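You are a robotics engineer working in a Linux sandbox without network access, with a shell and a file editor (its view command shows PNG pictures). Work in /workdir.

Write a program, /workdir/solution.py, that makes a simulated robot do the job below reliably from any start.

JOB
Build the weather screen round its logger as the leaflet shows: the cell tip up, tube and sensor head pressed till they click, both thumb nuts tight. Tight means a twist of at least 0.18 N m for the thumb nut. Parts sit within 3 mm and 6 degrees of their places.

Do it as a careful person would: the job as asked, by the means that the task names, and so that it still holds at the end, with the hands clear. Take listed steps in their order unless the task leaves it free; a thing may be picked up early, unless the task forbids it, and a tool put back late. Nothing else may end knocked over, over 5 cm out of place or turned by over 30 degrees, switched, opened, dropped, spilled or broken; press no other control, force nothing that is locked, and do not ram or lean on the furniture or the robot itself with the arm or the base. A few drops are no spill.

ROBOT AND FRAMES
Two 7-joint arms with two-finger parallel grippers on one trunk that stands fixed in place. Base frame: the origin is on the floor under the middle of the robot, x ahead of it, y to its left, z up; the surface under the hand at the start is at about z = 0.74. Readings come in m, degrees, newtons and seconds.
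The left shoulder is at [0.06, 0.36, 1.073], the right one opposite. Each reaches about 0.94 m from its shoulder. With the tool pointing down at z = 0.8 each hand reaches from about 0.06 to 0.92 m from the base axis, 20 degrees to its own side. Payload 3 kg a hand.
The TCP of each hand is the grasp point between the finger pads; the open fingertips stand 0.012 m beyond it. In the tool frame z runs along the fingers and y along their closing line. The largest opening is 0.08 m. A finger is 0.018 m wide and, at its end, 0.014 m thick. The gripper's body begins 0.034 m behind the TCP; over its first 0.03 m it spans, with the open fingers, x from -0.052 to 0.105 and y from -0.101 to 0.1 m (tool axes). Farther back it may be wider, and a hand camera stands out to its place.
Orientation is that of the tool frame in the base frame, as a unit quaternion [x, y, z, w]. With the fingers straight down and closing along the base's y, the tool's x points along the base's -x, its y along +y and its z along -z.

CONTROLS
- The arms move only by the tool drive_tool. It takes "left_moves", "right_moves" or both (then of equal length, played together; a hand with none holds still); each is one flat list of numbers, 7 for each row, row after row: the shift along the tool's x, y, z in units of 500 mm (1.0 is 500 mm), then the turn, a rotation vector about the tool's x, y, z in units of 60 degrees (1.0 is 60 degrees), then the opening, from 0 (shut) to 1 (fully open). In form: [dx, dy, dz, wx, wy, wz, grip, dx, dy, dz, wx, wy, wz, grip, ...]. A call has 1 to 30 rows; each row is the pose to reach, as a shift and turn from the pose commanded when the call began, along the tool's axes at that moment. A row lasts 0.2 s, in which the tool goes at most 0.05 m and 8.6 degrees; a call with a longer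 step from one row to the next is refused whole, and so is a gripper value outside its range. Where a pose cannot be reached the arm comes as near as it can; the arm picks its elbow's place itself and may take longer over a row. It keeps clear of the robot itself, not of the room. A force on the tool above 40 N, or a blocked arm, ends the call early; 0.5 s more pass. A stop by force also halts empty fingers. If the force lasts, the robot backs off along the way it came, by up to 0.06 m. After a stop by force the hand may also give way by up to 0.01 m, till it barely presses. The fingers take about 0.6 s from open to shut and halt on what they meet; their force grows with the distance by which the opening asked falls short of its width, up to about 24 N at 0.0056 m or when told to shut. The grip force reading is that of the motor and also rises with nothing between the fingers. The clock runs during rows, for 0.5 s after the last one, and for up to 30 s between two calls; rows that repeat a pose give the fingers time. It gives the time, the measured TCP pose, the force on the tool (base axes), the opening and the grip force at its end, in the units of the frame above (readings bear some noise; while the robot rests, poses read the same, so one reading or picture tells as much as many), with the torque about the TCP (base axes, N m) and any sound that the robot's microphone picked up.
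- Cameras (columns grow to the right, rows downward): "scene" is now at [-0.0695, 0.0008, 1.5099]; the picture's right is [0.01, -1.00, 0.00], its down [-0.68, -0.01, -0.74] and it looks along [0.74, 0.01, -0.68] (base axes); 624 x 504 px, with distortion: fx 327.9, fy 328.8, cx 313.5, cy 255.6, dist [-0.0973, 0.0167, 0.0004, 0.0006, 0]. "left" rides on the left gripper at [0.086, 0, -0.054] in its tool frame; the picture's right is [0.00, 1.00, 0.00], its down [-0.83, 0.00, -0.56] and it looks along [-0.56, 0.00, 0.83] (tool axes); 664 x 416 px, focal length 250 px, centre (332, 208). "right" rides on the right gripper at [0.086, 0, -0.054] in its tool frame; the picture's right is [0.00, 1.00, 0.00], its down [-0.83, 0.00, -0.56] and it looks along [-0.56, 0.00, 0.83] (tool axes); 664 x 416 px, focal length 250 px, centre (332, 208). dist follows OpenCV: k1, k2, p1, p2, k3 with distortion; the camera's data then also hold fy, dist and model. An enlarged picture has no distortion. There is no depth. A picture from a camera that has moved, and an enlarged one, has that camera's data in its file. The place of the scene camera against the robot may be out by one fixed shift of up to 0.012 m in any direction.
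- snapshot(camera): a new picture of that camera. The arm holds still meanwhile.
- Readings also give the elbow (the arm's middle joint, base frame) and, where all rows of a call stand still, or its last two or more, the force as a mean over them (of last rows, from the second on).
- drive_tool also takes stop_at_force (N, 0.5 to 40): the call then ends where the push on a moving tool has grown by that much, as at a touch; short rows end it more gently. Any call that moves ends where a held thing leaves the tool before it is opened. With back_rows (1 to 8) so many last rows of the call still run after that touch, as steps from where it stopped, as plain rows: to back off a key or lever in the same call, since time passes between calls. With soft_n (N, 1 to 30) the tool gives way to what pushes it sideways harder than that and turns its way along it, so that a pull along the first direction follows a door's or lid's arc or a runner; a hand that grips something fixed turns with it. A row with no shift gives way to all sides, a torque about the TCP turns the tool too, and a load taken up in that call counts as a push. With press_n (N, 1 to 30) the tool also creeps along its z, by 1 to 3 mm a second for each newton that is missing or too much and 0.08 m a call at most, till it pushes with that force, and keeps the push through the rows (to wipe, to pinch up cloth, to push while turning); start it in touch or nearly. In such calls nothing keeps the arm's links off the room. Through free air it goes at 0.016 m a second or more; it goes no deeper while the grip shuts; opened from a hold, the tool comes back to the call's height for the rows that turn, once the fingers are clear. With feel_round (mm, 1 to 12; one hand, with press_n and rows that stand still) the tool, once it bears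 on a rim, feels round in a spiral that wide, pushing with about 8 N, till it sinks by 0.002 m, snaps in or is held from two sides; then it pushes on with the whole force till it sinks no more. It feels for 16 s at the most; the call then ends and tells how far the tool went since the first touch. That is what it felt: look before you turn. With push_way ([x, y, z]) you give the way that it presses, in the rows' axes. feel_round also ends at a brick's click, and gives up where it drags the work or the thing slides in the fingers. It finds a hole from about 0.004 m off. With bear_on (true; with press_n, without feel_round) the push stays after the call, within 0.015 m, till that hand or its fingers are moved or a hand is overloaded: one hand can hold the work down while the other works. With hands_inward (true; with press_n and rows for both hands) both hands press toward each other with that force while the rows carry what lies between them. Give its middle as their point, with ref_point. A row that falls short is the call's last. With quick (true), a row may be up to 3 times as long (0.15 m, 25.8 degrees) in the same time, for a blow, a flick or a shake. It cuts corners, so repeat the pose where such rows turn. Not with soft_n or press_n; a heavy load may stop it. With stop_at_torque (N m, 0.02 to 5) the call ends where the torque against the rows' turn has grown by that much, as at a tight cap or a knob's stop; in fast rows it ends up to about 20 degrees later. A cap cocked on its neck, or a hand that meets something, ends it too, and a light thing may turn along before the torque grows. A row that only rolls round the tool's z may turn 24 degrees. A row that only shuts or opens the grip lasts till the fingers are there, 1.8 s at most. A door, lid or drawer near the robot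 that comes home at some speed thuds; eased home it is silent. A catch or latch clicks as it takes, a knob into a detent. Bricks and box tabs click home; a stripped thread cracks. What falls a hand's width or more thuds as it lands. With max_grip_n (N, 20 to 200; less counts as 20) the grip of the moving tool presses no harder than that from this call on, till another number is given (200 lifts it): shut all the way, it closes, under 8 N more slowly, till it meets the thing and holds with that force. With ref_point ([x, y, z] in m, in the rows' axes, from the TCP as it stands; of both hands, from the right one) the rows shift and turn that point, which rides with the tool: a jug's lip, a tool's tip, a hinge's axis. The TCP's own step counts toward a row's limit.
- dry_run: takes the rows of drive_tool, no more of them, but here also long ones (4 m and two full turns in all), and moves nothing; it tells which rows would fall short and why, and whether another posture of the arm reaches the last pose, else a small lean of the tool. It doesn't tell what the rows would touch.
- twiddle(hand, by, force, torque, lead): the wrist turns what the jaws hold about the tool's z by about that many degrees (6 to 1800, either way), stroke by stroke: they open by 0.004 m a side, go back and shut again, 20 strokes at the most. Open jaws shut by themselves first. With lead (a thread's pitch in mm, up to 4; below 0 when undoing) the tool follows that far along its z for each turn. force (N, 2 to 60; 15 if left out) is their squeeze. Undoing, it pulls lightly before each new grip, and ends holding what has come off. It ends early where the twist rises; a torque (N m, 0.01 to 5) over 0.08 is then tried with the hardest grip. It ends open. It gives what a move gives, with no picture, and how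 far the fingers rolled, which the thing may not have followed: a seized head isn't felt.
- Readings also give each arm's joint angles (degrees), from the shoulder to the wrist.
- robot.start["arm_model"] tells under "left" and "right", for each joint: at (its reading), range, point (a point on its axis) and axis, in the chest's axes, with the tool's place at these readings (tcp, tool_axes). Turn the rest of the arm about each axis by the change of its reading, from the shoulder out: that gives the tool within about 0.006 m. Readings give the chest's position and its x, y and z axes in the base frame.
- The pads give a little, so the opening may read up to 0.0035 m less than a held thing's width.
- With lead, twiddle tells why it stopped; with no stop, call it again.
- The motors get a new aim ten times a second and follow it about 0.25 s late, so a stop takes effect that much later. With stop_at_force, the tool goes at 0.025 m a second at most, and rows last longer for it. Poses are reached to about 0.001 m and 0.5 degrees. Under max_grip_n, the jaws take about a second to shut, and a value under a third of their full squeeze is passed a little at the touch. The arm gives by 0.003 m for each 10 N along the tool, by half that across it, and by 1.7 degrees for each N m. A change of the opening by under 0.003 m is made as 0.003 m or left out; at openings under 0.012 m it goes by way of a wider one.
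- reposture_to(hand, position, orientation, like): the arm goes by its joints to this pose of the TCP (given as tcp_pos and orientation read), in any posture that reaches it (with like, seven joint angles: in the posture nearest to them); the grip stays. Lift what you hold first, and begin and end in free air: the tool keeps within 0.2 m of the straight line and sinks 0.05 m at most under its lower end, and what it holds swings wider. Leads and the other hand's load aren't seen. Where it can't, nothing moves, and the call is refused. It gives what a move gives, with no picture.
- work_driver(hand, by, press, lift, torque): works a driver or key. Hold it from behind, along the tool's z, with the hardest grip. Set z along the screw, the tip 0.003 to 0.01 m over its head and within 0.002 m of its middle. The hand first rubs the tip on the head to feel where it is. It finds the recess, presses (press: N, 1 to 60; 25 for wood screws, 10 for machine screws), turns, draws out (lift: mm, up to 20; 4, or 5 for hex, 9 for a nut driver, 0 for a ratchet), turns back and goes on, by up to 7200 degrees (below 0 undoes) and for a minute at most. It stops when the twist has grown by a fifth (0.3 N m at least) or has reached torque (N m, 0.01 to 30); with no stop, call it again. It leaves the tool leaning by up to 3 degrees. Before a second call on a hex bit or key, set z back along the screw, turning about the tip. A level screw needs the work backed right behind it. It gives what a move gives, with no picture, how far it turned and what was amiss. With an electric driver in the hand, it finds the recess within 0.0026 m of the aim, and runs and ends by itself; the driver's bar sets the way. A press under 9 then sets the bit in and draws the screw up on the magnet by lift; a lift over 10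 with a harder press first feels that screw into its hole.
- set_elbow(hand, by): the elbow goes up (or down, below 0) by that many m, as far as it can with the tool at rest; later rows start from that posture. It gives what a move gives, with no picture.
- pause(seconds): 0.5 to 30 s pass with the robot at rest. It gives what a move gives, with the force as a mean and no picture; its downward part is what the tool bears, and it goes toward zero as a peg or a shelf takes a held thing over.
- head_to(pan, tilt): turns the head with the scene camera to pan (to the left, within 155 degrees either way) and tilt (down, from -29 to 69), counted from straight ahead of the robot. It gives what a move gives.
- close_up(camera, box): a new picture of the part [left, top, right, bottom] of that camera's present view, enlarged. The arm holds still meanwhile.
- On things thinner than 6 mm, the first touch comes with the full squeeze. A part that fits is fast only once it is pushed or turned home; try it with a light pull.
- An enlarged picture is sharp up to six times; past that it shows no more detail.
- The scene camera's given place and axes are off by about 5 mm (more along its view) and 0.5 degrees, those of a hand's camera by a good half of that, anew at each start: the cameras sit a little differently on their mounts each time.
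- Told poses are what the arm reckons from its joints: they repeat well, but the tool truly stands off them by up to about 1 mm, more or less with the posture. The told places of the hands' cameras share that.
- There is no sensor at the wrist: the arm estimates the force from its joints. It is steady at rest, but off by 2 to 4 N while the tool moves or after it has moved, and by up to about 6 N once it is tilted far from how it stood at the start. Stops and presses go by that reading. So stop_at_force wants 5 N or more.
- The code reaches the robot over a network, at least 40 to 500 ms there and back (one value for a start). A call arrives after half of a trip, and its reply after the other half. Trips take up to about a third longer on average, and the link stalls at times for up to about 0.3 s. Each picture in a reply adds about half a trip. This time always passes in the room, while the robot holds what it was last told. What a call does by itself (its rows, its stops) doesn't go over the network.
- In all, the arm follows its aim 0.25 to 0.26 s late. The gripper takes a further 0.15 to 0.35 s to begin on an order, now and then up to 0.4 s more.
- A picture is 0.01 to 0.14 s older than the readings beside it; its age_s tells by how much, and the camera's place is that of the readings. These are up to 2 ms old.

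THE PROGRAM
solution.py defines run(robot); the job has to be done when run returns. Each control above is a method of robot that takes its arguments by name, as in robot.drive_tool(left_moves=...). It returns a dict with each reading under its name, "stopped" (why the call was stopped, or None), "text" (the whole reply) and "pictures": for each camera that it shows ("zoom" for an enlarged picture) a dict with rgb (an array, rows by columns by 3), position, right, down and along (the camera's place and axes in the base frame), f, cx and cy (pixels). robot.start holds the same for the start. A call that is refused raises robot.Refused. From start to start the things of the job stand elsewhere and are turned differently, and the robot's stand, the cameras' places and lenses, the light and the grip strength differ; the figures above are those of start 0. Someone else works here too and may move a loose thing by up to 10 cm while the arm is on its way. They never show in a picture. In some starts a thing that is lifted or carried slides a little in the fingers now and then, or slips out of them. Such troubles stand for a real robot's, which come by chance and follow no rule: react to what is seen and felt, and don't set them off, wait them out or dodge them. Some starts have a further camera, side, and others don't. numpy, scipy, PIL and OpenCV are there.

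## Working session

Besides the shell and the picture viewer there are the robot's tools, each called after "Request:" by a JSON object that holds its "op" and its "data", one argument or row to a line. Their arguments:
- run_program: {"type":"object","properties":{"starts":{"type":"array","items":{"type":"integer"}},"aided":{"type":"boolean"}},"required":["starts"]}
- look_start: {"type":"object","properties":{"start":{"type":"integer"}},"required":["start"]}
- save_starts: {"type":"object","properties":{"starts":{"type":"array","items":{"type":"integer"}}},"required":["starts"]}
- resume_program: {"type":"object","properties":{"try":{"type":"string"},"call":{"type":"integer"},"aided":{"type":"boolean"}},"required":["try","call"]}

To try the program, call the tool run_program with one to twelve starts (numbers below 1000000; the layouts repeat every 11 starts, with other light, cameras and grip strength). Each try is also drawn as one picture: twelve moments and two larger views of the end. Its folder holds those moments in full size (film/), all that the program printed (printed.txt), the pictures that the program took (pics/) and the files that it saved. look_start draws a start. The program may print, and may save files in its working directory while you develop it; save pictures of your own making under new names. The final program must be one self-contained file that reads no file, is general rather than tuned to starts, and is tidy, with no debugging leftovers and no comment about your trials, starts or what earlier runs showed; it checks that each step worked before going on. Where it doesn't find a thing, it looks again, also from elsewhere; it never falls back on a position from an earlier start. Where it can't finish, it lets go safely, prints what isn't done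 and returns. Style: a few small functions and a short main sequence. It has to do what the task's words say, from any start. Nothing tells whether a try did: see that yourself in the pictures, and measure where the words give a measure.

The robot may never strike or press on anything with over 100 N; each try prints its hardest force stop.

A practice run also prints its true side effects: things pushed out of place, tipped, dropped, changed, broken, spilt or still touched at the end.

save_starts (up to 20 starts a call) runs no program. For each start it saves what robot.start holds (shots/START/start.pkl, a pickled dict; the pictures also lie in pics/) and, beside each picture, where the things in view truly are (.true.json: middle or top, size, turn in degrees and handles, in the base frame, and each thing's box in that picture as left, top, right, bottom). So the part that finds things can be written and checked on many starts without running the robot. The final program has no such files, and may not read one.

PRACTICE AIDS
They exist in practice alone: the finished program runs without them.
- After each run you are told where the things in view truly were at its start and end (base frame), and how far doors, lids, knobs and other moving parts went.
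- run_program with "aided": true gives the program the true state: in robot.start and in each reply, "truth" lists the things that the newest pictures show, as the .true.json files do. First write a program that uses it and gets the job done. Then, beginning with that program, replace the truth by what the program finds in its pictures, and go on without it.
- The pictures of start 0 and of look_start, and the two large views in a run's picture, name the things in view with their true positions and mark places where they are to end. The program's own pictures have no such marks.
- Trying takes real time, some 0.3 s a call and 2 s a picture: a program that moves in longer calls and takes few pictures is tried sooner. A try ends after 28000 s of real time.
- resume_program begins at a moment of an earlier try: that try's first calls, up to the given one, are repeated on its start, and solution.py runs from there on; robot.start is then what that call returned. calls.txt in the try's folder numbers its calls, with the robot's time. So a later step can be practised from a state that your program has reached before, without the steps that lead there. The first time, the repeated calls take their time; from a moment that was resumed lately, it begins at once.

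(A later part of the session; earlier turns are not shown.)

```bash
cd /workdir && wc -l dev/*.py | tail -30 && cat dev/a_parts.py
```

```text
    29 dev/r4.py
    25 dev/r5.py
     4 dev/r6.py
    21 dev/r7.py
     8 dev/show.py
    10 dev/survey_data.py
    22 dev/t1.py
    12 dev/t10.py
    14 dev/t11.py
    24 dev/t12.py
    11 dev/t13.py
    25 dev/t14.py
    10 dev/t14b.py
    13 dev/t15.py
    21 dev/t16.py
    20 dev/t17.py
    33 dev/t18.py
    35 dev/t18b.py
    18 dev/t19.py
    18 dev/t2.py
    26 dev/t3.py
    10 dev/t4.py
    41 dev/t5.py
    21 dev/t6.py
    11 dev/t7.py
    19 dev/t8.py
    20 dev/t9.py
    19 dev/x_data.py
    89 dev/x_debug.py
  4208 total
"""Builds the weather screen round its logger.

Every part is a turned solid of known profile. The hand cameras find it by its colour and measure it
by fitting its outline: on the table, in the fingers, and again once it is in place. While one hand
sets a part, the other watches from the side. Lengths are in metres, tables in millimetres.
"""
import contextlib
import itertools
from collections import namedtuple
from functools import cached_property, partial

import cv2
import numpy as np
from scipy.optimize import least_squares
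from scipy.spatial.distance import cdist
from scipy.spatial.transform import Rotation as Rot

MM = 0.001
DEG = np.pi / 180
X, Y, Z = np.eye(3)
LEVEL = Rot.identity()


class Setback(Exception):
    """A step did not work out."""


class Blocked(Setback):
    """An arm fell short of its pose."""


def unit(v):
    return v / np.maximum(np.linalg.norm(v, axis=-1, keepdims=True), 1e-12)


def turn(axis, degrees):
    return Rot.from_rotvec(axis * degrees * DEG)


def heading(v):
    return np.arctan2(v[1], v[0]) / DEG


def round_z(count):
    """So many level directions, evenly spread."""
    a = np.linspace(0, 2 * np.pi, count, endpoint=False)
    return np.c_[np.cos(a), np.sin(a), 0 * a]


def lattice(xs, ys, zs):
    return np.array(list(itertools.product(xs, ys, zs)))


def span(a, b):
    """Level distance between two points."""
    return float(np.hypot(a[0] - b[0], a[1] - b[1]))


def half_turn(degrees):
    """The same line's angle, between -90 and 90 degrees."""
    return (degrees + 90) % 180 - 90


# ---------------------------------------------------------------- the parts

class Solid:
    """A turned solid. The profile (r, z) runs out along the bottom, up the wall and in along the top;
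    creases are the numbers of those corners that show as lines also inside the outline, and stripes
    the heights of lines on its wall, which show where that is seen squarely from near by."""

    def __init__(self, profile, creases=(), stripes=()):
        self.rz, self.creases, self.stripes = np.array(profile, float) * MM, creases, stripes
        step = np.roll(self.rz, -1, 0) - self.rz
        self.normals = unit(np.c_[step[:, 1], -step[:, 0]])
        self.radius, self.height = self.rz.max(0)
        self.grid = np.zeros((int(self.height * 1e4) + 4, int(self.radius * 1e4) + 3), np.uint8)
        cv2.fillPoly(self.grid, [np.rint(self.rz * 1e4 + [0, 1]).astype(np.int32)], 1)
        corners = zip(self.rz, self.rz[1:])
        line = np.concatenate([np.linspace(a, b, int(np.linalg.norm(b - a) * 200) + 2)[1:] for a, b in corners])
        self.surface = np.concatenate([round_z(int(r * 1200) + 8) * r + z * Z for r, z in line])
        self.tipping = np.arctan2(self.rz[1, 0], self.surface[:, 2].mean())

    def contains(self, p):
        row = np.clip(p[..., 2] * 1e4 + 1.5, 0, self.grid.shape[0] - 1).astype(int)
        col = np.clip(np.hypot(p[..., 0], p[..., 1]) * 1e4, 0, self.grid.shape[1] - 1).astype(int)
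        return self.grid[row, col] > 0

    def edges(self, eye):
        """Rows of (point, tangent, outward normal) on the lines that show from the eye."""
        far, ahead = np.hypot(eye[0], eye[1]), np.arctan2(eye[1], eye[0])
        rows = []
        for k, (r, z) in enumerate(self.rz):
            (r2, z2), pair = self.rz[(k + 1) % len(self.rz)], self.normals[[k - 1, k]]
            if r > 0:
                a = np.linspace(0, 2 * np.pi, int(np.clip(r * 5000, 16, 90)), endpoint=False)
                facing = pair[:, :1] * (far * np.cos(a) - r) + pair[:, 1:] * (eye[2] - z) > 0
                convex = pair[0, 0] * pair[1, 1] > pair[0, 1] * pair[1, 0]
                a = ahead + a[(facing[0] != facing[1]) & convex | facing.all(0) & (k in self.creases)]
                out, (nr, nz) = np.c_[np.cos(a), np.sin(a), 0 * a], unit(pair.sum(0))
                rows.append(np.stack([out * r + z * Z, np.cross(Z, out), out * nr + nz * Z], 1))
            nr, nz = pair[1]
            count = min(int(np.hypot(r2 - r, z2 - z) / MM), 50)
            cosine = (r - nz / nr * (eye[2] - z)) / max(far, 1e-6) if nr > 0.1 else 2
            if abs(cosine) < 1 and count > 1:
                a = ahead + np.repeat([1, -1], count) * np.arccos(cosine)
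                s = np.tile((np.arange(count) + 0.5) / count, 2)[:, None]
                out = np.c_[np.cos(a), np.sin(a), 0 * a]
                along = out * (r2 - r) + (z2 - z) * Z
                rows.append(np.stack([out * r + z * Z + s * along, unit(along), out * nr + nz * Z], 1))
        a = np.linspace(-1, 1, 21)
        a = ahead + a[(np.cos(a) * far > 0.7 * np.linalg.norm(eye)) & (far < 0.2)]
        out = np.c_[np.cos(a), np.sin(a), 0 * a]
        rows += [np.stack([out * self.radius + z * MM * Z, np.cross(Z, out), out], 1) for z in self.stripes]
        return np.concatenate(rows)


TABLE = 0.74  # about where its top is, till that has been measured
BOARD = 9 * MM  # the thickness of the boards that hold the small parts
ROD_X, ROD_TOP, DISC_TOP = 43 * MM, 136.5 * MM, 31 * MM  # on the base, from the middle of its foot
PLATE_TOP = 14.6 * MM  # the flat of a plate, that is, of a ring or the roof
SKIRT = [(53, 12.2), (65, 0), (67.6, 0), (67.6, 1), (54.2, 14.6)]
ROD = Solid([(0, 0), (3, 0), (3, 88), (3, 104), (1.9, 105.5), (0, 105.5)])
FOOT = lattice(np.linspace(-74, 74, 31), np.linspace(-55, 55, 23), [10]) * MM
SOLIDS = {
    'base': Solid([(0, 28.3), (56, 28.3), (56, 31), (15, 31), (15, 52.5), (10.7, 52.5), (10.7, 31), (0, 31)]),
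    'ring': Solid([(25.7, 12.2)] + SKIRT + [(28.6, 14.6), (28.6, 23.4), (25.7, 23.4)], creases=(5,)),
    'roof': Solid([(0, 12.2)] + SKIRT + [(19.2, 14.6), (19.2, 38), (0, 38)], creases=(5,)),
    'spacer': Solid([(0, 0), (6.5, 0), (7, 0.5), (7, 15.5), (6.5, 16), (0, 16)]),
    'tube': Solid([(0, 0), (8.9, 0), (10, 1.1), (10, 30), (10, 43.8), (10, 82.7), (12.7, 82.7), (12.7, 86.2),
                   (10, 86.2), (10, 94), (0, 94)], creases=(3, 4)),
    'cell': Solid([(0, 0), (6.5, 0), (7.25, 0.8), (7.25, 23.3), (6.2, 24.3), (0, 24.3)]),
    'head': Solid([(0, 0), (13, 0), (13.4, 0.4), (13.4, 22.2), (12.4, 23.2), (0, 23.2)], stripes=(10.8, 13.8, 16.8)),
    'nut': Solid([(0, 0), (7.5, 0), (7.5, 23.4), (12.2, 23.4), (12.8, 24), (12.8, 36), (11.8, 37), (0, 37)]),
}
# Each part's colour, and the height (mm) at which it shows best.
LOOKS = {'base': ('white', 31), 'ring': ('white', 13), 'roof': ('white', 13), 'spacer': ('grey', 12),
         'head': ('grey', 20), 'cell': ('violet', 20), 'tube': ('orange', 85), 'nut': ('blue', 34)}
# Colours as logarithms: lightness against the table, red against green, blue against green.
TINTS = [('grey', (-1.0, 0, -0.02)), ('grey', (-0.15, 0, 0.02)), ('violet', (-0.45, 0.22, 0.3)),
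         ('blue', (-0.4, -0.33, 0.45)), ('orange', (-0.7, 0.6, -0.62)), ('white', (0.45, 0, 0)),
         ('board', (0.1, 0.17, -0.24)), ('table', (-0.2, -0.3, 0))]
# How a part is held, in mm: the TCP's height over its bottom, the width between the fingers, and how much
# wider they open to take it and to leave it.
Grip = namedtuple('Grip', 'height width take leave')
GRIPS = {'spacer': Grip(18, 13, 18, 5.5), 'ring': Grip(28, 56, 20, 11), 'roof': Grip(39, 37.5, 22, 9),
         'tube': Grip(101.8, 19, 20, 9), 'cell': Grip(29.3, 13.5, 18, 10), 'head': Grip(25, 26, 18, 10),
         'nut': Grip(38, 24.5, 15, 11)}
FINGERTIPS = 15 * MM  # the least height of the TCP over what a part lies on
# The leaflet, in mm from the middle of the base's bottom: each part's place along the rods' line, and the
# height of its bottom where it begins to go on, where it is let go, and where it is home.
Step = namedtuple('Step', 'kind x mouth leave home')
STOREY, RODS = 18.3, (-43, 43)


def spacers(storey):
    home = 31 + STOREY * storey
    return [Step('spacer', x, 136.5, max(home + 14, 96.5), home) for x in RODS]


def plate(kind, storey):
    home = 35 + STOREY * storey
    return [Step(kind, 0, 124.3, max(home, 85.5), home)]


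LEAFLET = [step for storey in range(4) for step in spacers(storey) + plate('ring', storey)]
LEAFLET += [Step('tube', 0, 52.5, 31, 31), Step('cell', 0, 125, 111, 111), Step('head', 0, 135.3, 117.5, 117.5)]
LEAFLET += spacers(4) + plate('roof', 4) + [Step('nut', x, 136.5, 129, 129) for x in RODS]
TIGHT_NUTS = [Step('nut', x, 129, 122.8, 122.8) for x in RODS]
LEAD, TWIST = 1.0, 0.26  # the thread's pitch in mm, and the twist in N m to which the nuts are taken
CLICKING, WIDE = {'tube', 'head'}, {'base', 'ring', 'roof'}


class Thing:
    """A part at a pose: pos is the middle of its bottom, and its x runs through the rods' holes.
    Its pieces are solids at their offsets; the base gains one for each part that is put on."""

    def __init__(self, kind, pos, rot=LEVEL, pieces=None):
        self.kind, self.pos, self.rot, self.solid = kind, np.array(pos, float), rot, SOLIDS[kind]
        rods = [(ROD, side * ROD_X * X + DISC_TOP * Z) for side in (1, -1) if kind == 'base']
        self.pieces = pieces or [(self.solid, 0 * Z)] + rods
        self.wide = kind in WIDE

    @property
    def axis(self):
        return self.rot.apply(Z)

    @property
    def yaw(self):
        return heading(self.rot.apply(X))

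    @property
    def top(self):
        return max(at[2] + solid.height for solid, at in self.pieces)

    @property
    def upright(self):
        return self.axis[2] > 0.9

    @property
    def plumb(self):
        return self.axis[2] > 0.998

    @property
    def middle(self):
        return self.world(self.solid.height / 2 * Z)

    @property
    def pivot(self):
        """The point just under its top, about which it would turn in the fingers."""
        return self.world((self.solid.height - 4 * MM) * Z)

    @property
    def field(self):
        """How much a close-up of it has to show."""
        return max(self.solid.height + 45 * MM, 2.2 * self.solid.radius)

    @property
    def surface(self):
        """Points all over it, about 5 mm apart."""
        points = [solid.surface + at for solid, at in self.pieces]
        return self.world(np.concatenate(points + [FOOT] * (self.kind == 'base')))

    def extent(self, way):
        """The least and the most that its points measure along that direction."""
        r, z = self.solid.rz.T
        along, across = (self.pos + np.outer(z, self.axis)) @ way, r * np.linalg.norm(np.cross(self.axis, way))
        return (along - across).min(), (along + across).max()

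    def grasp(self, rot):
        """Where the TCP goes, and how wide the fingers open, to take it with the tool turned so."""
        grip, closing = GRIPS[self.kind], rot.apply(Y)
        if self.upright:
            return self.world(grip.height * MM * Z), (grip.width + grip.take) * MM
        point, (low, high) = self.world(0.75 * self.solid.height * Z), self.extent(closing)
        point += closing * ((low + high) / 2 - point @ closing)
        point[2] = max(point[2], self.extent(Z)[0] + FINGERTIPS)
        return point, high - low + 12 * MM

    def world(self, local):
        return self.pos + local @ self.rot.as_matrix().T

    def local(self, points):
        return (points - self.pos) @ self.rot.as_matrix()

    def at(self, pos, rot):
        return Thing(self.kind, pos, rot, self.pieces)

    def seat(self, step, height=None):
        """The part of that step on it, at that height (mm) or else home."""
        return Thing(step.kind, self.world(np.array([step.x, 0, height or step.home]) * MM), self.rot)

    def posts(self, *places):
        """Only its slim pieces at these places (mm) along its x."""
        slim = [(solid, at) for solid, at in self.pieces if solid.radius < 0.02 and round(at[0] / MM) in places]
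        return Thing(self.kind, self.pos, self.rot, slim)

    def moved(self, step, axes=LEVEL):
        """Shifted by step[:3] and turned about its pivot by step[3:], both along the given axes."""
        spin = Rot.from_rotvec(axes.apply(step[3:]))
        return self.at(self.pivot + axes.apply(step[:3]) + spin.apply(self.pos - self.pivot), spin * self.rot)

    def overlaps(self, other):
        """Whether the two are too near to be different things; a plate may lie partly on another."""
        share = 0.25 if {self.kind, other.kind} <= {'ring', 'roof'} else 0.7
        return span(self.middle, other.middle) < share * (self.solid.radius + other.solid.radius)

    def contains(self, points):
        local = self.local(points)
        return np.any([solid.contains(local - at) for solid, at in self.pieces], 0)

    def edges(self, eye):
        return np.concatenate([solid.edges(self.local(eye) - at) + [at, 0 * Z, 0 * Z] for solid, at in self.pieces])
```

```bash
cd /workdir && cat dev/b_seeing.py
```

```text
# ---------------------------------------------------------------- seeing

class View:
    """A hand camera's picture. mount is how that camera sits off its told place (shift, turn);
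    hands are the (position, orientation, boxes) of what stands in its way; white is its colour cast."""

    def __init__(self, picture, mount=np.zeros(6), hands=(), white=np.zeros(3)):
        self.picture, self.hands, self.f = picture, hands, picture['f']
        self.centre = np.array([picture['cx'], picture['cy']]) - 0.5
        self.image = cv2.GaussianBlur(picture['rgb'].astype(np.float32), (0, 0), 0.7)
        self.log = np.log(self.image + 10) - np.float32(white)
        self.told = Rot.from_matrix(np.array([picture[k] for k in ('right', 'down', 'along')]).T)
        self.remount(mount)

    def remount(self, mount):
        self.eye = self.picture['position'] + self.told.apply(mount[:3])
        self.axes = (self.told * Rot.from_rotvec(mount[3:])).as_matrix()

    @property
    def frame(self):
        """Axes with z along the middle line of sight and a level x."""
        ahead = unit(self.axes @ [*(np.array(self.image.shape[1::-1]) / 2 - self.centre), self.f])
        across = unit(np.cross(ahead, Z))
        return Rot.from_matrix(np.c_[across, np.cross(ahead, across), ahead])

    def project(self, points):
        q = (points - self.eye) @ self.axes
        return q[..., :2] / np.maximum(q[..., 2:], 0.005) * self.f + self.centre

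    def plane(self, height, step):
        """Rows of points on a level square that lies round the camera's axis at that height."""
        middle = self.eye + self.axes[:, 2] * (height - self.eye[2]) / self.axes[2, 2]
        offsets = np.arange(-0.3, 0.3, step)
        return middle + offsets[:, None] * X + offsets[:, None, None] * Y

    def scale(self, point):
        """Pixels to a millimetre at that point."""
        return self.f * MM / max((point - self.eye) @ self.axes[:, 2], 0.02)

    @cached_property
    def tints(self):
        """For each pixel, the number of the nearest colour in TINTS."""
        red, green, blue = self.log.transpose(2, 0, 1)
        table = red - green <= np.percentile(red - green, 25)
        colour = np.stack([green - np.median(green[table]), red - green, blue - green], -1)
        return np.argmin([np.linalg.norm((colour - tint) * [0.5, 1, 1], axis=-1) for _, tint in TINTS], 0)

    def mask(self, colour):
        return np.float32([name == colour for name, _ in TINTS])[self.tints]

    def frames(self, uv):
        return ((uv > 3) & (uv < np.array(self.image.shape[1::-1]) - 4)).all(-1)

    def shows(self, points):
        """Whether the points lie in the picture, with no hand in front of them."""
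        shown = self.frames(self.project(points))
        for pos, rot, boxes in self.hands:
            eye, rays = rot.inv().apply(self.eye - pos), (points - self.eye) @ rot.as_matrix() + 1e-9
            for low, high in boxes:
                a, b = (low - eye) / rays, (high - eye) / rays
                enter, leave = np.minimum(a, b).max(-1), np.maximum(a, b).min(-1)
                shown &= (enter > leave) | (enter < 0) | (enter > 1)
        return shown


def sample(image, uv):
    grid = uv.astype(np.float32).reshape(-1, uv.shape[-2], 2)
    values = cv2.remap(image, grid, None, cv2.INTER_LINEAR, borderMode=cv2.BORDER_REPLICATE)
    return values.reshape(uv.shape[:-1] + image.shape[2:])


def outline(view, thing, others=()):
    """The thing's lines that nothing hides: points in its own axes, and their normals in the picture."""
    local, tangent, outward = thing.edges(view.eye).transpose(1, 0, 2)
    start = thing.world(local + 0.4 * MM * outward)
    keep = view.shows(start)
    rays = start[keep, None] + unit(view.eye - start[keep])[:, None] * np.arange(1, 140, 1.5)[:, None] * MM
    near = [t for t in (thing, *others) if span(t.pos, thing.pos) < 0.2]
    keep[keep] = ~np.any([t.contains(rays).any(1) for t in near], 0)
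    along = unit(view.project(thing.world(local + 1e-4 * tangent)) - view.project(thing.world(local)))
    return local[keep], along[keep, ::-1] * [1, -1]


def steps_over(**ranges):
    """All combinations of shifts (x, y, z, in mm) and turns (rx, ry, rz, in degrees), each (limit, step)."""
    values = []
    for name, size in zip(('x', 'y', 'z', 'rx', 'ry', 'rz'), (MM,) * 3 + (DEG,) * 3):
        limit, step = ranges.get(name, (0, 1))
        values.append(np.arange(-limit, limit + step / 2, step) * size)
    return np.array(list(itertools.product(*values)))


def search(views, thing, steps, coarse, others=(), axes=LEVEL):
    """Of the given steps (shift, turn), the one that lays the thing's outline best on the pictures."""
    spins = Rot.from_rotvec(axes.apply(steps[:, 3:])).as_matrix().transpose(0, 2, 1)
    pivots = (thing.pivot + axes.apply(steps[:, :3]))[:, None]
    score = -0.03 * ((steps / (steps.max(0) + 1e-9)) ** 2).sum(1)
    for view in views:
        local, normal = (a[::1 + len(a) // 250] for a in outline(view, thing, others))
        if len(local) > 7:
            uv = view.project((thing.world(local) - thing.pivot) @ spins + pivots)
            width = max(1.0, 0.7 * coarse * view.scale(thing.pivot))
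            smooth = cv2.GaussianBlur(view.log, (0, 0), width / 2)
            change = np.linalg.norm(sample(smooth, uv + width * normal) - sample(smooth, uv - width * normal), axis=-1)
            score += (np.tanh(change / 0.5) * view.frames(uv)).sum(1) / max(len(local), 80)
    return thing.moved(steps[score.argmax()], axes)


def match(view, thing, lines, reach):
    """The picture's edges within reach pixels of the thing's lines, as (point, normal, pixel)."""
    local, normal = lines
    uv, s = view.project(thing.world(local)), np.arange(-reach - 1.5, reach + 1.6, 0.5)
    across = uv[:, None] + s[:, None] * normal[:, None]
    beside = (normal[:, ::-1] * [1, -1])[:, None]
    colour = np.mean([sample(view.image, across + k * beside) for k in (-1.5, 0, 1.5)], 0)
    slope, s = np.linalg.norm(colour[:, 4:] - colour[:, :-4], axis=2), s[3:-3]
    before, here, after = slope[:, :-2], slope[:, 1:-1], slope[:, 2:]
    peaks = here * (here >= before) * (here >= after) * (here > 9)
    pick = np.arange(len(uv)), (peaks * np.exp(-(s / reach) ** 2)).argmax(1)
    bend = np.minimum(before[pick] - 2 * here[pick] + after[pick], -1e-6)
    offset = s[pick[1]] + 0.25 * (before[pick] - after[pick]) / bend
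    found = (peaks[pick] > 0) & view.frames(uv)
    return local[found], normal[found], (uv + offset[:, None] * normal)[found]


def misfit(view, thing, edges):
    local, normal, seen = edges
    return ((view.project(thing.world(local)) - seen) * normal).sum(1)


def tempered(errors, scale):
    """Errors whose squares grow only slowly beyond scale, so that stray edges count little."""
    return np.sign(errors) * np.sqrt(np.log1p((errors / scale) ** 2))


def refine(views, thing, slack, others=(), axes=LEVEL):
    """Fits the outline; slack is how far (3 in mm, 3 in degrees) the pose may be out along the axes.
    Gives the thing and the share of its outline that lies on edges."""
    slack, x = np.array(slack) * np.repeat([MM, DEG], 3), np.zeros(6)
    sights = [(v, outline(v, thing, others), v.scale(thing.pivot)) for v in views]
    sights = [sight for sight in sights if len(sight[1][0]) > 11]
    if not sights:
        return thing, 0.0
    for mm in (2.0, 1.2, 0.7, 0.4, 0.4):
        reaches = [max(mm * pixels, 1 + 1.5 * mm) for _, _, pixels in sights]
        found = [(view, match(view, thing.moved(x * slack, axes), lines, reach), reach, len(lines[0]))
                 for (view, lines, _), reach in zip(sights, reaches)]

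        def errors(x):
            trial = thing.moved(x * slack, axes)
            return np.concatenate([x] + [
                tempered(misfit(view, trial, edges), reach / 3) * mm * np.sqrt(250 / max(count, 50))
                for view, edges, reach, count in found])
        x = least_squares(errors, x, max_nfev=10).x
    thing = thing.moved(x * slack, axes)
    good = sum((abs(misfit(view, thing, edges)) < reach / 2).sum() for view, edges, reach, _ in found)
    return thing, good / sum(count for *_, count in found)


def best(fits):
    return max(fits, key=lambda fit: fit[1], default=(None, 0))


def blobs(view, kind, ground, height=None):
    """Places on the ground over which, at that height, the picture has the colour and size of the kind."""
    radius, colour, height = SOLIDS[kind].radius, LOOKS[kind][0], height or LOOKS[kind][1] * MM
    plane = view.plane(ground, radius / 5) + height * Z
    ink = cv2.GaussianBlur(view.mask(colour), (0, 0), view.scale(plane.mean((0, 1))) * radius / MM / 10)
    ink, seen = sample(ink, view.project(plane)), np.float32(view.shows(plane))
    r = np.hypot(*np.mgrid[-9:10, -9:10]) / 5

    def mean(kernel):
        kernel = np.float32(kernel / kernel.sum())
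        cover = cv2.filter2D(seen, -1, kernel)
        return cv2.filter2D(ink * seen, -1, kernel) / np.maximum(cover, 0.01), cover
    (inner, cover), (outer, _) = mean((r < 0.95) & (r >= 0.4 * (radius > 0.03))), mean((r > 1.15) & (r < 1.8))
    contrast = (inner - outer) * (cover > 0.8)
    peaks = (contrast >= cv2.dilate(contrast, np.ones((7, 7)))) & (contrast > 0.35)
    return plane[peaks][np.argsort(-contrast[peaks])] - height * Z


def with_rods(view, base):
    """Turns the base so that its rods lie on the two upright streaks."""
    points = base.pos + round_z(360)[:, None] * ROD_X + np.arange(34, 134, 4)[:, None] * MM * Z
    side = unit(np.cross(points - view.eye, Z)) * 5.5 * MM
    here, left, right = (sample(view.log, view.project(points + k * side)) for k in (0, 1, -1))
    streak = np.tanh(np.minimum(*(np.linalg.norm(here - s, axis=-1) for s in (left, right))) / 0.3)
    return base.at(base.pos, turn(Z, streak.mean(1).reshape(2, -1).sum(0).argmax() - 180))


def with_holes(views, thing):
    """Turns a ring or roof about its axis so that its holes lie on the spots in its plain top, if any show."""
    rims = round_z(16) * np.array([2.4, 4.4])[:, None, None] * MM
    points = thing.world(round_z(720)[:, None, None] * ROD_X + PLATE_TOP * Z + rims)
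    score = 0
    for view in views:
        inner, outer = sample(view.log, view.project(points)).transpose(1, 0, 2, 3)
        plain = np.median(outer, 1, keepdims=True)
        spot, clutter = (np.tanh(np.linalg.norm(c - plain, axis=-1) / 0.2).mean(1) for c in (inner, outer))
        score += (np.maximum(spot - 1.5 * clutter, 0) * view.shows(points).any((1, 2))).reshape(2, -1).sum(0)
    if score.max() < 0.15:
        return thing
    near = score.argmax() + np.arange(-6, 7)
    yaw = np.average(near / 2, weights=np.maximum(score[near % 360] - score.max() / 2, 0))
    return thing.at(thing.pos, thing.rot * turn(Z, half_turn(yaw)))


def standing(view, thing, others=(), slack=1.0):
    """Measures a part that stands near where it is thought to be, at a height known to slack mm."""
    step, lean = 2 if thing.wide else 1, 1.5 * (thing.kind == 'tube')
    thing = search([view], thing, steps_over(x=(10 * step, step), y=(10 * step, step)), step, others)
    thing, quality = refine([view], thing, [5, 5, slack, lean, lean, 0], others)
    if thing.kind == 'base':
        return refine([view], with_rods(view, thing), [5, 5, slack, 0, 0, 5], others)
    return with_holes([view], thing) if thing.wide else thing, quality


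def attitudes(thing):
    """Ways in which a dropped part comes to rest: a plate aslant, others on their side, a nut also on its head."""
    if thing.wide:
        return [turn(way, slope) for way in round_z(6) for slope in (7, 16)]
    return [turn(way, 90) for way in round_z(12)] + [turn(X, 180)] * (thing.kind == 'nut')


def toppled(view, thing, others):
    """Measures a dropped part, which may lean on something."""
    half, fits = thing.solid.height / 2, []
    for rot in attitudes(thing) + [thing.rot] * (not thing.plumb):
        guess = thing.at(thing.middle - rot.apply(half * Z), rot)
        guess.pos[2] += thing.extent(Z)[0] - guess.extent(Z)[0]
        for step, angle, slope in (max(half / MM / 6, 5 if thing.wide else 2), 8, 0), (1, 2, 12):
            steps = steps_over(x=(5 * step, step), y=(5 * step, step), ry=(slope, 12), rz=(2 * angle, angle))
            guess = search([view], guess, steps, step, others, turn(Z, heading(guess.axis)))
        fits.append(refine([view], guess, [3, 3, 2, 3, 3, 5], others))
    thing, quality = refine([view], best(fits)[0], [3, 3, 1, 3, 3, 5], others)
    return with_holes([view], thing) if thing.wide else thing, quality


def wrong_way_round(view, thing):
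    """Whether a cell's silver band, which is at its tip, shows at the other end. A spacer's ends are alike:
    its top is the one toward the robot."""
    if thing.kind != 'cell':
        return thing.kind == 'spacer' and not thing.upright and thing.axis[0] > 0
    around = turn(Z, heading(thing.local(view.eye))).apply(round_z(18)[np.arange(-2, 3)]) * thing.solid.radius
    wall = thing.world(around + np.array([3.5, 5, 19.3, 20.8])[:, None, None] * MM * Z)
    foot, tip = (sample(view.log, view.project(wall)) @ [0.5, -1, 0.5]).reshape(2, -1).mean(1)
    return tip > foot + 0.05


def resting(view, thing, others):
    """Measures a loose part, which may have fallen over."""
    guess = thing if thing.plumb else thing.at(np.r_[thing.middle[:2], thing.extent(Z)[0]], LEVEL)
    seen, quality = standing(view, guess, others, 0.5)
    if quality < (0.65 if thing.wide else 0.75) or not thing.plumb:
        fallen, rival = toppled(view, thing, others)
        if rival > max(quality + 0.08, 0.55):
            seen, quality = fallen, rival
    if wrong_way_round(view, seen):
        seen = seen.at(seen.world(seen.solid.height * Z), seen.rot * turn(X, 180))
    return seen, quality


def in_fingers(view, thing, tool, others):
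    """Measures a held part, which may have slid or swung between the fingers."""
    fits = [(thing, 0), (search([view], thing, steps_over(x=(8, 1), z=(8, 1), ry=(20, 2.5)), 1, others, tool), 0)]
    for _ in range(2):
        fits = [refine([view], guess, [2, 1.5, 2, 0.7, 3, 0.7], others, tool) for guess, _ in fits]
    stayed, slid = fits
    return slid if slid[1] > stayed[1] + 0.05 else stayed


def circle(view, image, thing, radius, height):
    """The image's values on a level circle round the thing's axis."""
    return sample(image, view.project(thing.world(round_z(24) * radius + height * Z)))


def looks_right(view, thing):
    """Whether the thing has its kind's colour; a ring also has a hole where the roof has none."""
    colour, height = LOOKS[thing.kind]
    body, middle = (circle(view, view.mask(colour), thing, k * thing.solid.radius, height * MM) for k in (0.7, 0.15))
    return body.mean() > 0.5 and (not thing.wide or (middle.mean() > 0.5) == (thing.kind == 'roof'))


def on_ground(view, kind, places, table):
    """Things of that kind at those places, on the table or on a board by the colour round them."""
    for place in places:
        thing = Thing(kind, place)
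        board, bare = (circle(view, view.mask(name), thing, thing.solid.radius + 9 * MM, 0).mean()
                       for name in ('board', 'table'))
        thing.pos[2] = table + BOARD * (board > 0.5 * bare and not thing.wide)
        if board + bare > 0.45:
            yield thing


def stands_out(view, thing):
    """How much more of the thing has its kind's colour than of what lies round it."""
    radii = np.array([0.6 * thing.solid.radius, 1.3 * np.hypot(thing.solid.radius, thing.solid.height / 2)])
    points = thing.middle + view.frame.apply(round_z(24)) * radii[:, None, None]
    inside, outside = sample(view.mask(LOOKS[thing.kind][0]), view.project(points)).mean(1)
    return inside - outside


def parts_in(view, kind, table, others):
    """The parts of that kind that stand in the picture. More is asked of grey ones, since shadows are grey too."""
    places = blobs(view, kind, table + BOARD / 2)[:30]
    fits = [standing(view, thing, others) for thing in on_ground(view, kind, places, table)]
    return [(thing, quality) for thing, quality in fits
            if quality > (0.45 if kind == 'tube' else 0.6) and looks_right(view, thing)
            and (LOOKS[kind][0] != 'grey' or stands_out(view, thing) > 0.45)]


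def fallen_in(view, kind, table, others):
    """The parts of that kind that have fallen over or lean on something in the picture."""
    places = blobs(view, kind, table + BOARD / 2, min(SOLIDS[kind].radius, 20 * MM))[:12]
    if kind in WIDE:  # a plate that lies on another makes one blob with it
        places = [place + aside for place in places for aside in (0 * Z, *round_z(8) * 55 * MM)]
    fits = [resting(view, thing, others) for thing in on_ground(view, kind, places, table)]
    return [(thing, quality) for thing, quality in fits if not thing.plumb
            and (not thing.wide or quality > 0.6 and looks_right(view, thing))
            and (LOOKS[kind][0] != 'grey' or quality > 0.8 and stands_out(view, thing) > 0.65)]


def bare_places(view, table):
    """Places in the picture with nothing but the table round them."""
    places = lattice(np.arange(0.5, 0.9, 0.04), np.arange(-0.5, 0.5, 0.04), [table])
    points = places[:, None] + np.concatenate([round_z(16) * r for r in (0.01, 0.025, 0.04)])
    return places[(sample(view.mask('table'), view.project(points)) * view.shows(points)).mean(1) > 0.95]


def boards_in(view, table):
    """Points on the tops of the boards in the picture."""
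    points = view.plane(table, 4 * MM)
    wood = cv2.medianBlur(view.mask('board'), 5)
    top, bottom = (sample(wood, view.project(p)) * view.shows(p) > 0.5 for p in (points + BOARD * Z, points))
    return points[top & bottom] + BOARD * Z


def align(view, thing, others=()):
    """Shifts the view across its line of sight till it shows the thing just where that is reckoned to be;
    says whether it shows there."""
    eye = view.eye
    view.eye = eye + thing.pos - search([view], thing, steps_over(x=(3, 1), y=(2, 1)), 1, others, view.frame).pos
    seen, quality = refine([view], thing, [1, 1, 0.2, 0, 0, 0], others, view.frame)
    view.eye = view.eye + thing.pos - seen.pos if quality > 0.35 else eye
    return quality > 0.35


def triangulate(views, part, others):
    """Where the part is by these views; each counts most for the level direction across its line of sight."""
    rows, values = [0.15 * np.eye(3)], [0 * Z]
    for view in views:
        eye = view.eye
        if align(view, part, others):
            rows.append(view.frame.as_matrix().T * [[1], [0.2], [0]])
            values.append(rows[-1] @ (eye - view.eye))
    shift = np.linalg.lstsq(np.concatenate(rows), np.concatenate(values), rcond=None)[0]
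    return part.at(part.pos + shift, with_holes(views, part).rot if part.wide else part.rot)


def calibrate(views, base):
    """How the camera sits on its mount, and where the base is, from views of it from several sides."""
    slack = np.array([(2.5, 2.5, 3.5, 0.4, 0.4, 0.4), (20, 20, 20, 0, 0, 10)]) * np.repeat([MM, DEG], 3)
    rod_ends, sights = lattice([ROD_X, -ROD_X], [0], [DISC_TOP, ROD_TOP]), []
    for view in views:
        seen = search([view], base, steps_over(x=(16, 1), y=(16, 1), z=(14, 7), rz=(1, 1)), 1, axes=view.frame)
        for _ in range(3):
            seen, quality = refine([view], seen, [3, 3, 5, 1, 1, 1], axes=view.frame)
        if quality > 0.5:
            sights.append((view, (seen.world(rod_ends) - view.eye) @ view.axes))
    if len(sights) < len(views) - 1:
        raise Setback('a camera could not be calibrated')

    def errors(x):
        mount, step = x.reshape(2, 6) * slack
        trial = base.moved(step)
        rows = [x, tempered(trial.pos[2:] - TABLE, 1.5 * MM)]
        for view, points in sights:
            view.remount(mount)
            rows.extend(((trial.world(rod_ends) - view.eye) @ view.axes - points) / MM / [1.2, 1.2, 2.4])
        return np.concatenate(rows)
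    mount, step = least_squares(errors, np.zeros(12)).x.reshape(2, 6) * slack
    return mount, base.moved(step)
```

```bash
cd /workdir && cat dev/c_hands.py
```

```text
# ---------------------------------------------------------------- the hands

FULL_OPENING = 80 * MM


def pointing(yaw, pitch):
    """The tool straight down, then pitched forward about its closing line and turned about the upright."""
    return turn(Z, yaw) * turn(Y, -pitch) * turn(Y, 180)


def hand_boxes(width):
    """Fingers, palm, camera and wrist as boxes (low corner, high corner) in the tool's axes."""
    y = width / 2 / MM
    finger = np.array([[(-6, y, 4), (6, y + 15, 12)], [(-9.5, y, -12), (9.5, y + 15, 8.5)],
                       [(-11, y + 6, -19), (11, y + 19, -12)], [(-12, y + 10, -36), (12, y + 29, -19)]])
    body = [[(-52, -102, -160), (35, 102, -35)], [(35, -25, -90), (105, 25, -35)], [(-50, -50, -270), (50, 50, -110)]]
    return np.sort(np.concatenate([finger, finger * [1, -1, 1], body]), axis=1) * MM


def hand_depth(rot, width):
    """How far the hand reaches under its TCP when it is turned so."""
    return -(hand_boxes(width) * rot.inv().apply(Z)).min(1).sum(1).min()


class Hand:
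    """One arm with its gripper and camera."""

    def __init__(self, robot, side):
        self.robot, self.side, self.sign = robot, side, 1 if side == 'left' else -1
        self.shoulder = np.array([0.06, 0.36 * self.sign, 1.073])
        self.mount, self.white = np.zeros(6), np.zeros(3)  # of its camera, as in View
        self.held = None  # the part in its fingers, in the tool's axes
        self.source = None  # the tool's pose when it took that part
        self.clicked = False
        self.read(robot.start)
        self.opening, self.aim = self.width, self.pos
        self.lens = robot.start['pictures'][side]
        self.eye = self.rot.inv().apply(self.lens['position'] - self.pos)
        self.gaze = self.rot.inv() * View(self.lens).told

    def read(self, reply):
        self.pos = np.array(reply[self.side + '_tcp_pos'])
        self.rot = Rot.from_quat(reply[self.side + '_orientation'])
        self.width, self.joints = reply[self.side + '_grip_width'], reply[self.side + '_joint angles']
        self.clicked |= any(line.startswith('heard') and ('snap' in line or 'click' in line)
                            for line in reply['text'].splitlines())
        return reply

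    @property
    def part(self):
        return self.held.at(self.pos + self.rot.apply(self.held.pos), self.rot * self.held.rot)

    @part.setter
    def part(self, thing):
        self.held = thing.at(self.rot.inv().apply(thing.pos - self.pos), self.rot.inv() * thing.rot)

    def wrist(self, pos, rot):
        """Where the forearm ends at that pose."""
        axis = rot.apply(Z)
        return pos - 0.207 * axis + 0.088 * unit(np.cross(axis, np.cross(self.shoulder - pos, axis)))

    def spare_reach(self, pos, rot):
        """How much farther the arm could stretch at that pose."""
        return 0.718 - np.linalg.norm(self.wrist(pos, rot) - self.shoulder)

    def clearance(self, pos, rot, opening, points, table):
        """How near the arm at that pose comes to the points or the table; gaps to low things count threefold."""
        low, high = hand_boxes(opening).transpose(1, 2, 0)[..., None]
        local = rot.inv().apply(points - pos).T[:, None]
        gaps = np.maximum(low - local, local - high).max(0).min(0) * np.where(points[:, 2] < table + 11 * MM, 3, 1)
        forearm = np.linspace(self.wrist(pos, rot), self.shoulder, 12)[:4]
        return min(gaps.min(), cdist(forearm, points).min() - 0.06, 3 * (pos[2] - hand_depth(rot, opening) - table))

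    def drive(self, pos=None, rot=None, step=45 * MM, rest=1, **options):
        """One straight move, with some rows of rest at its end. The arm stops a little off the place that it
        is sent to, its aim, from which the next move counts."""
        pos = self.aim if pos is None else pos
        shift = self.rot.inv().apply(pos - self.aim)
        spin = 0 * Z if rot is None else (self.rot.inv() * rot).as_rotvec() / DEG
        count = int(np.clip(np.ceil(max(np.linalg.norm(shift) / step, np.linalg.norm(spin) / 8)), 1, 30 - rest))
        shares = np.minimum(np.arange(1, count + rest + 1) / count, 1)
        rows = [[*shift * s / 0.5, *spin * s / 60, min(self.opening / FULL_OPENING, 1)] for s in shares]
        reply = self.read(self.robot.drive_tool(**{self.side + '_moves': np.ravel(rows).tolist()}, **options))
        self.aim = (pos + self.pos) / 2 if np.linalg.norm(pos - self.pos) < 1.3 * MM else self.pos
        if self.held and self.width / MM < GRIPS[self.held.kind].width / 2:
            kind, self.held = self.held.kind, None
            raise Setback(f'the {kind} slipped out of the fingers')
        return reply

    def move(self, pos, rot=None, within=2 * MM):
        """Goes through free air, slowly where that is downward, till the tool is that near the pose."""
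        rot = self.rot if rot is None else rot
        for _ in range(4):
            if np.linalg.norm(pos - self.pos) + 0.03 * (rot * self.rot.inv()).magnitude() < within:
                return
            downward = self.pos[2] - pos[2] > span(pos, self.pos)
            if self.drive(pos, rot, (12 if downward else 45) * MM, rest=2)['stopped']:
                break
        if np.linalg.norm(pos - self.pos) > within + 3 * MM:
            raise Blocked(f'the {self.side} hand did not get where it was sent')

    def travel(self, pos, rot, height, opening):
        """Up to the height, across while empty fingers take that opening, and down to the pose."""
        far = span(pos, self.pos) > 15 * MM or (rot * self.rot.inv()).magnitude() > 8 * DEG
        if far:
            self.move(self.pos + max(height - self.pos[2], 0) * Z, within=10 * MM)
        self.opening = 0 if self.held else opening
        if far:
            self.move(pos + max(height - pos[2], 0) * Z, rot, within=6 * MM)
        self.move(pos, rot)

    @property
    def wound(self):
        """Whether the shoulder has wound itself up, its first joint against its third."""
        return abs(self.joints[2]) > 45

    def unwind(self):
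        like = [self.joints[0] + self.joints[2], self.joints[1], 0, *self.joints[3:]]
        self.read(self.robot.reposture_to(hand=self.side, position=self.pos.tolist(),
                                          orientation=self.rot.as_quat().tolist(), like=like))
        self.aim = self.pos

    def grip(self, opening):
        self.opening = opening
        self.held = None if opening else self.held
        self.drive(rest=0)

    def lower(self, by, step, force=10):
        """Goes straight down till it meets that force; gives how far it came."""
        start = self.pos[2]
        self.drive(self.aim - by * Z, step=step, stop_at_force=force)
        return start - self.pos[2]

    def press(self, force, **options):
        self.drive(rest=12, press_n=force, push_way=self.rot.inv().apply(-Z).tolist(), **options)

    def screw(self, degrees):
        """Turns the nut between the fingers down; says whether it is tight."""
        reply = self.read(self.robot.twiddle(hand=self.side, by=degrees, lead=LEAD, torque=TWIST, force=15))
        self.opening, self.aim = self.width, self.pos
        return 'torque' in (reply['stopped'] or '')

    def viewpoint(self, point, distance, yaw, pitch, raised=0):
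        """The pose from which the camera sees the point, that many degrees from its axis toward the fingers."""
        rot = pointing(yaw, pitch)
        ray = (rot * self.gaze * turn(X, -raised)).apply(Z)
        return point - distance * ray - rot.apply(self.eye), rot

    def picture(self, point, field):
        """An enlarged picture that shows about field metres round the point, from top to bottom."""
        q = (self.rot * self.gaze).inv().apply(point - self.pos - self.rot.apply(self.eye)) - self.mount[:3]
        size = np.array(self.lens['rgb'].shape[1::-1])
        half = size / 2 * np.clip(field * self.lens['f'] / q[2] / size[1], 1 / 6, 0.98)
        middle = np.clip(q[:2] / q[2] * self.lens['f'] + [self.lens['cx'], self.lens['cy']], half, size - half)
        box = np.rint(np.r_[middle - half, middle + half]).astype(int).tolist()
        return self.robot.close_up(camera=self.side, box=box)['pictures']['zoom']
```

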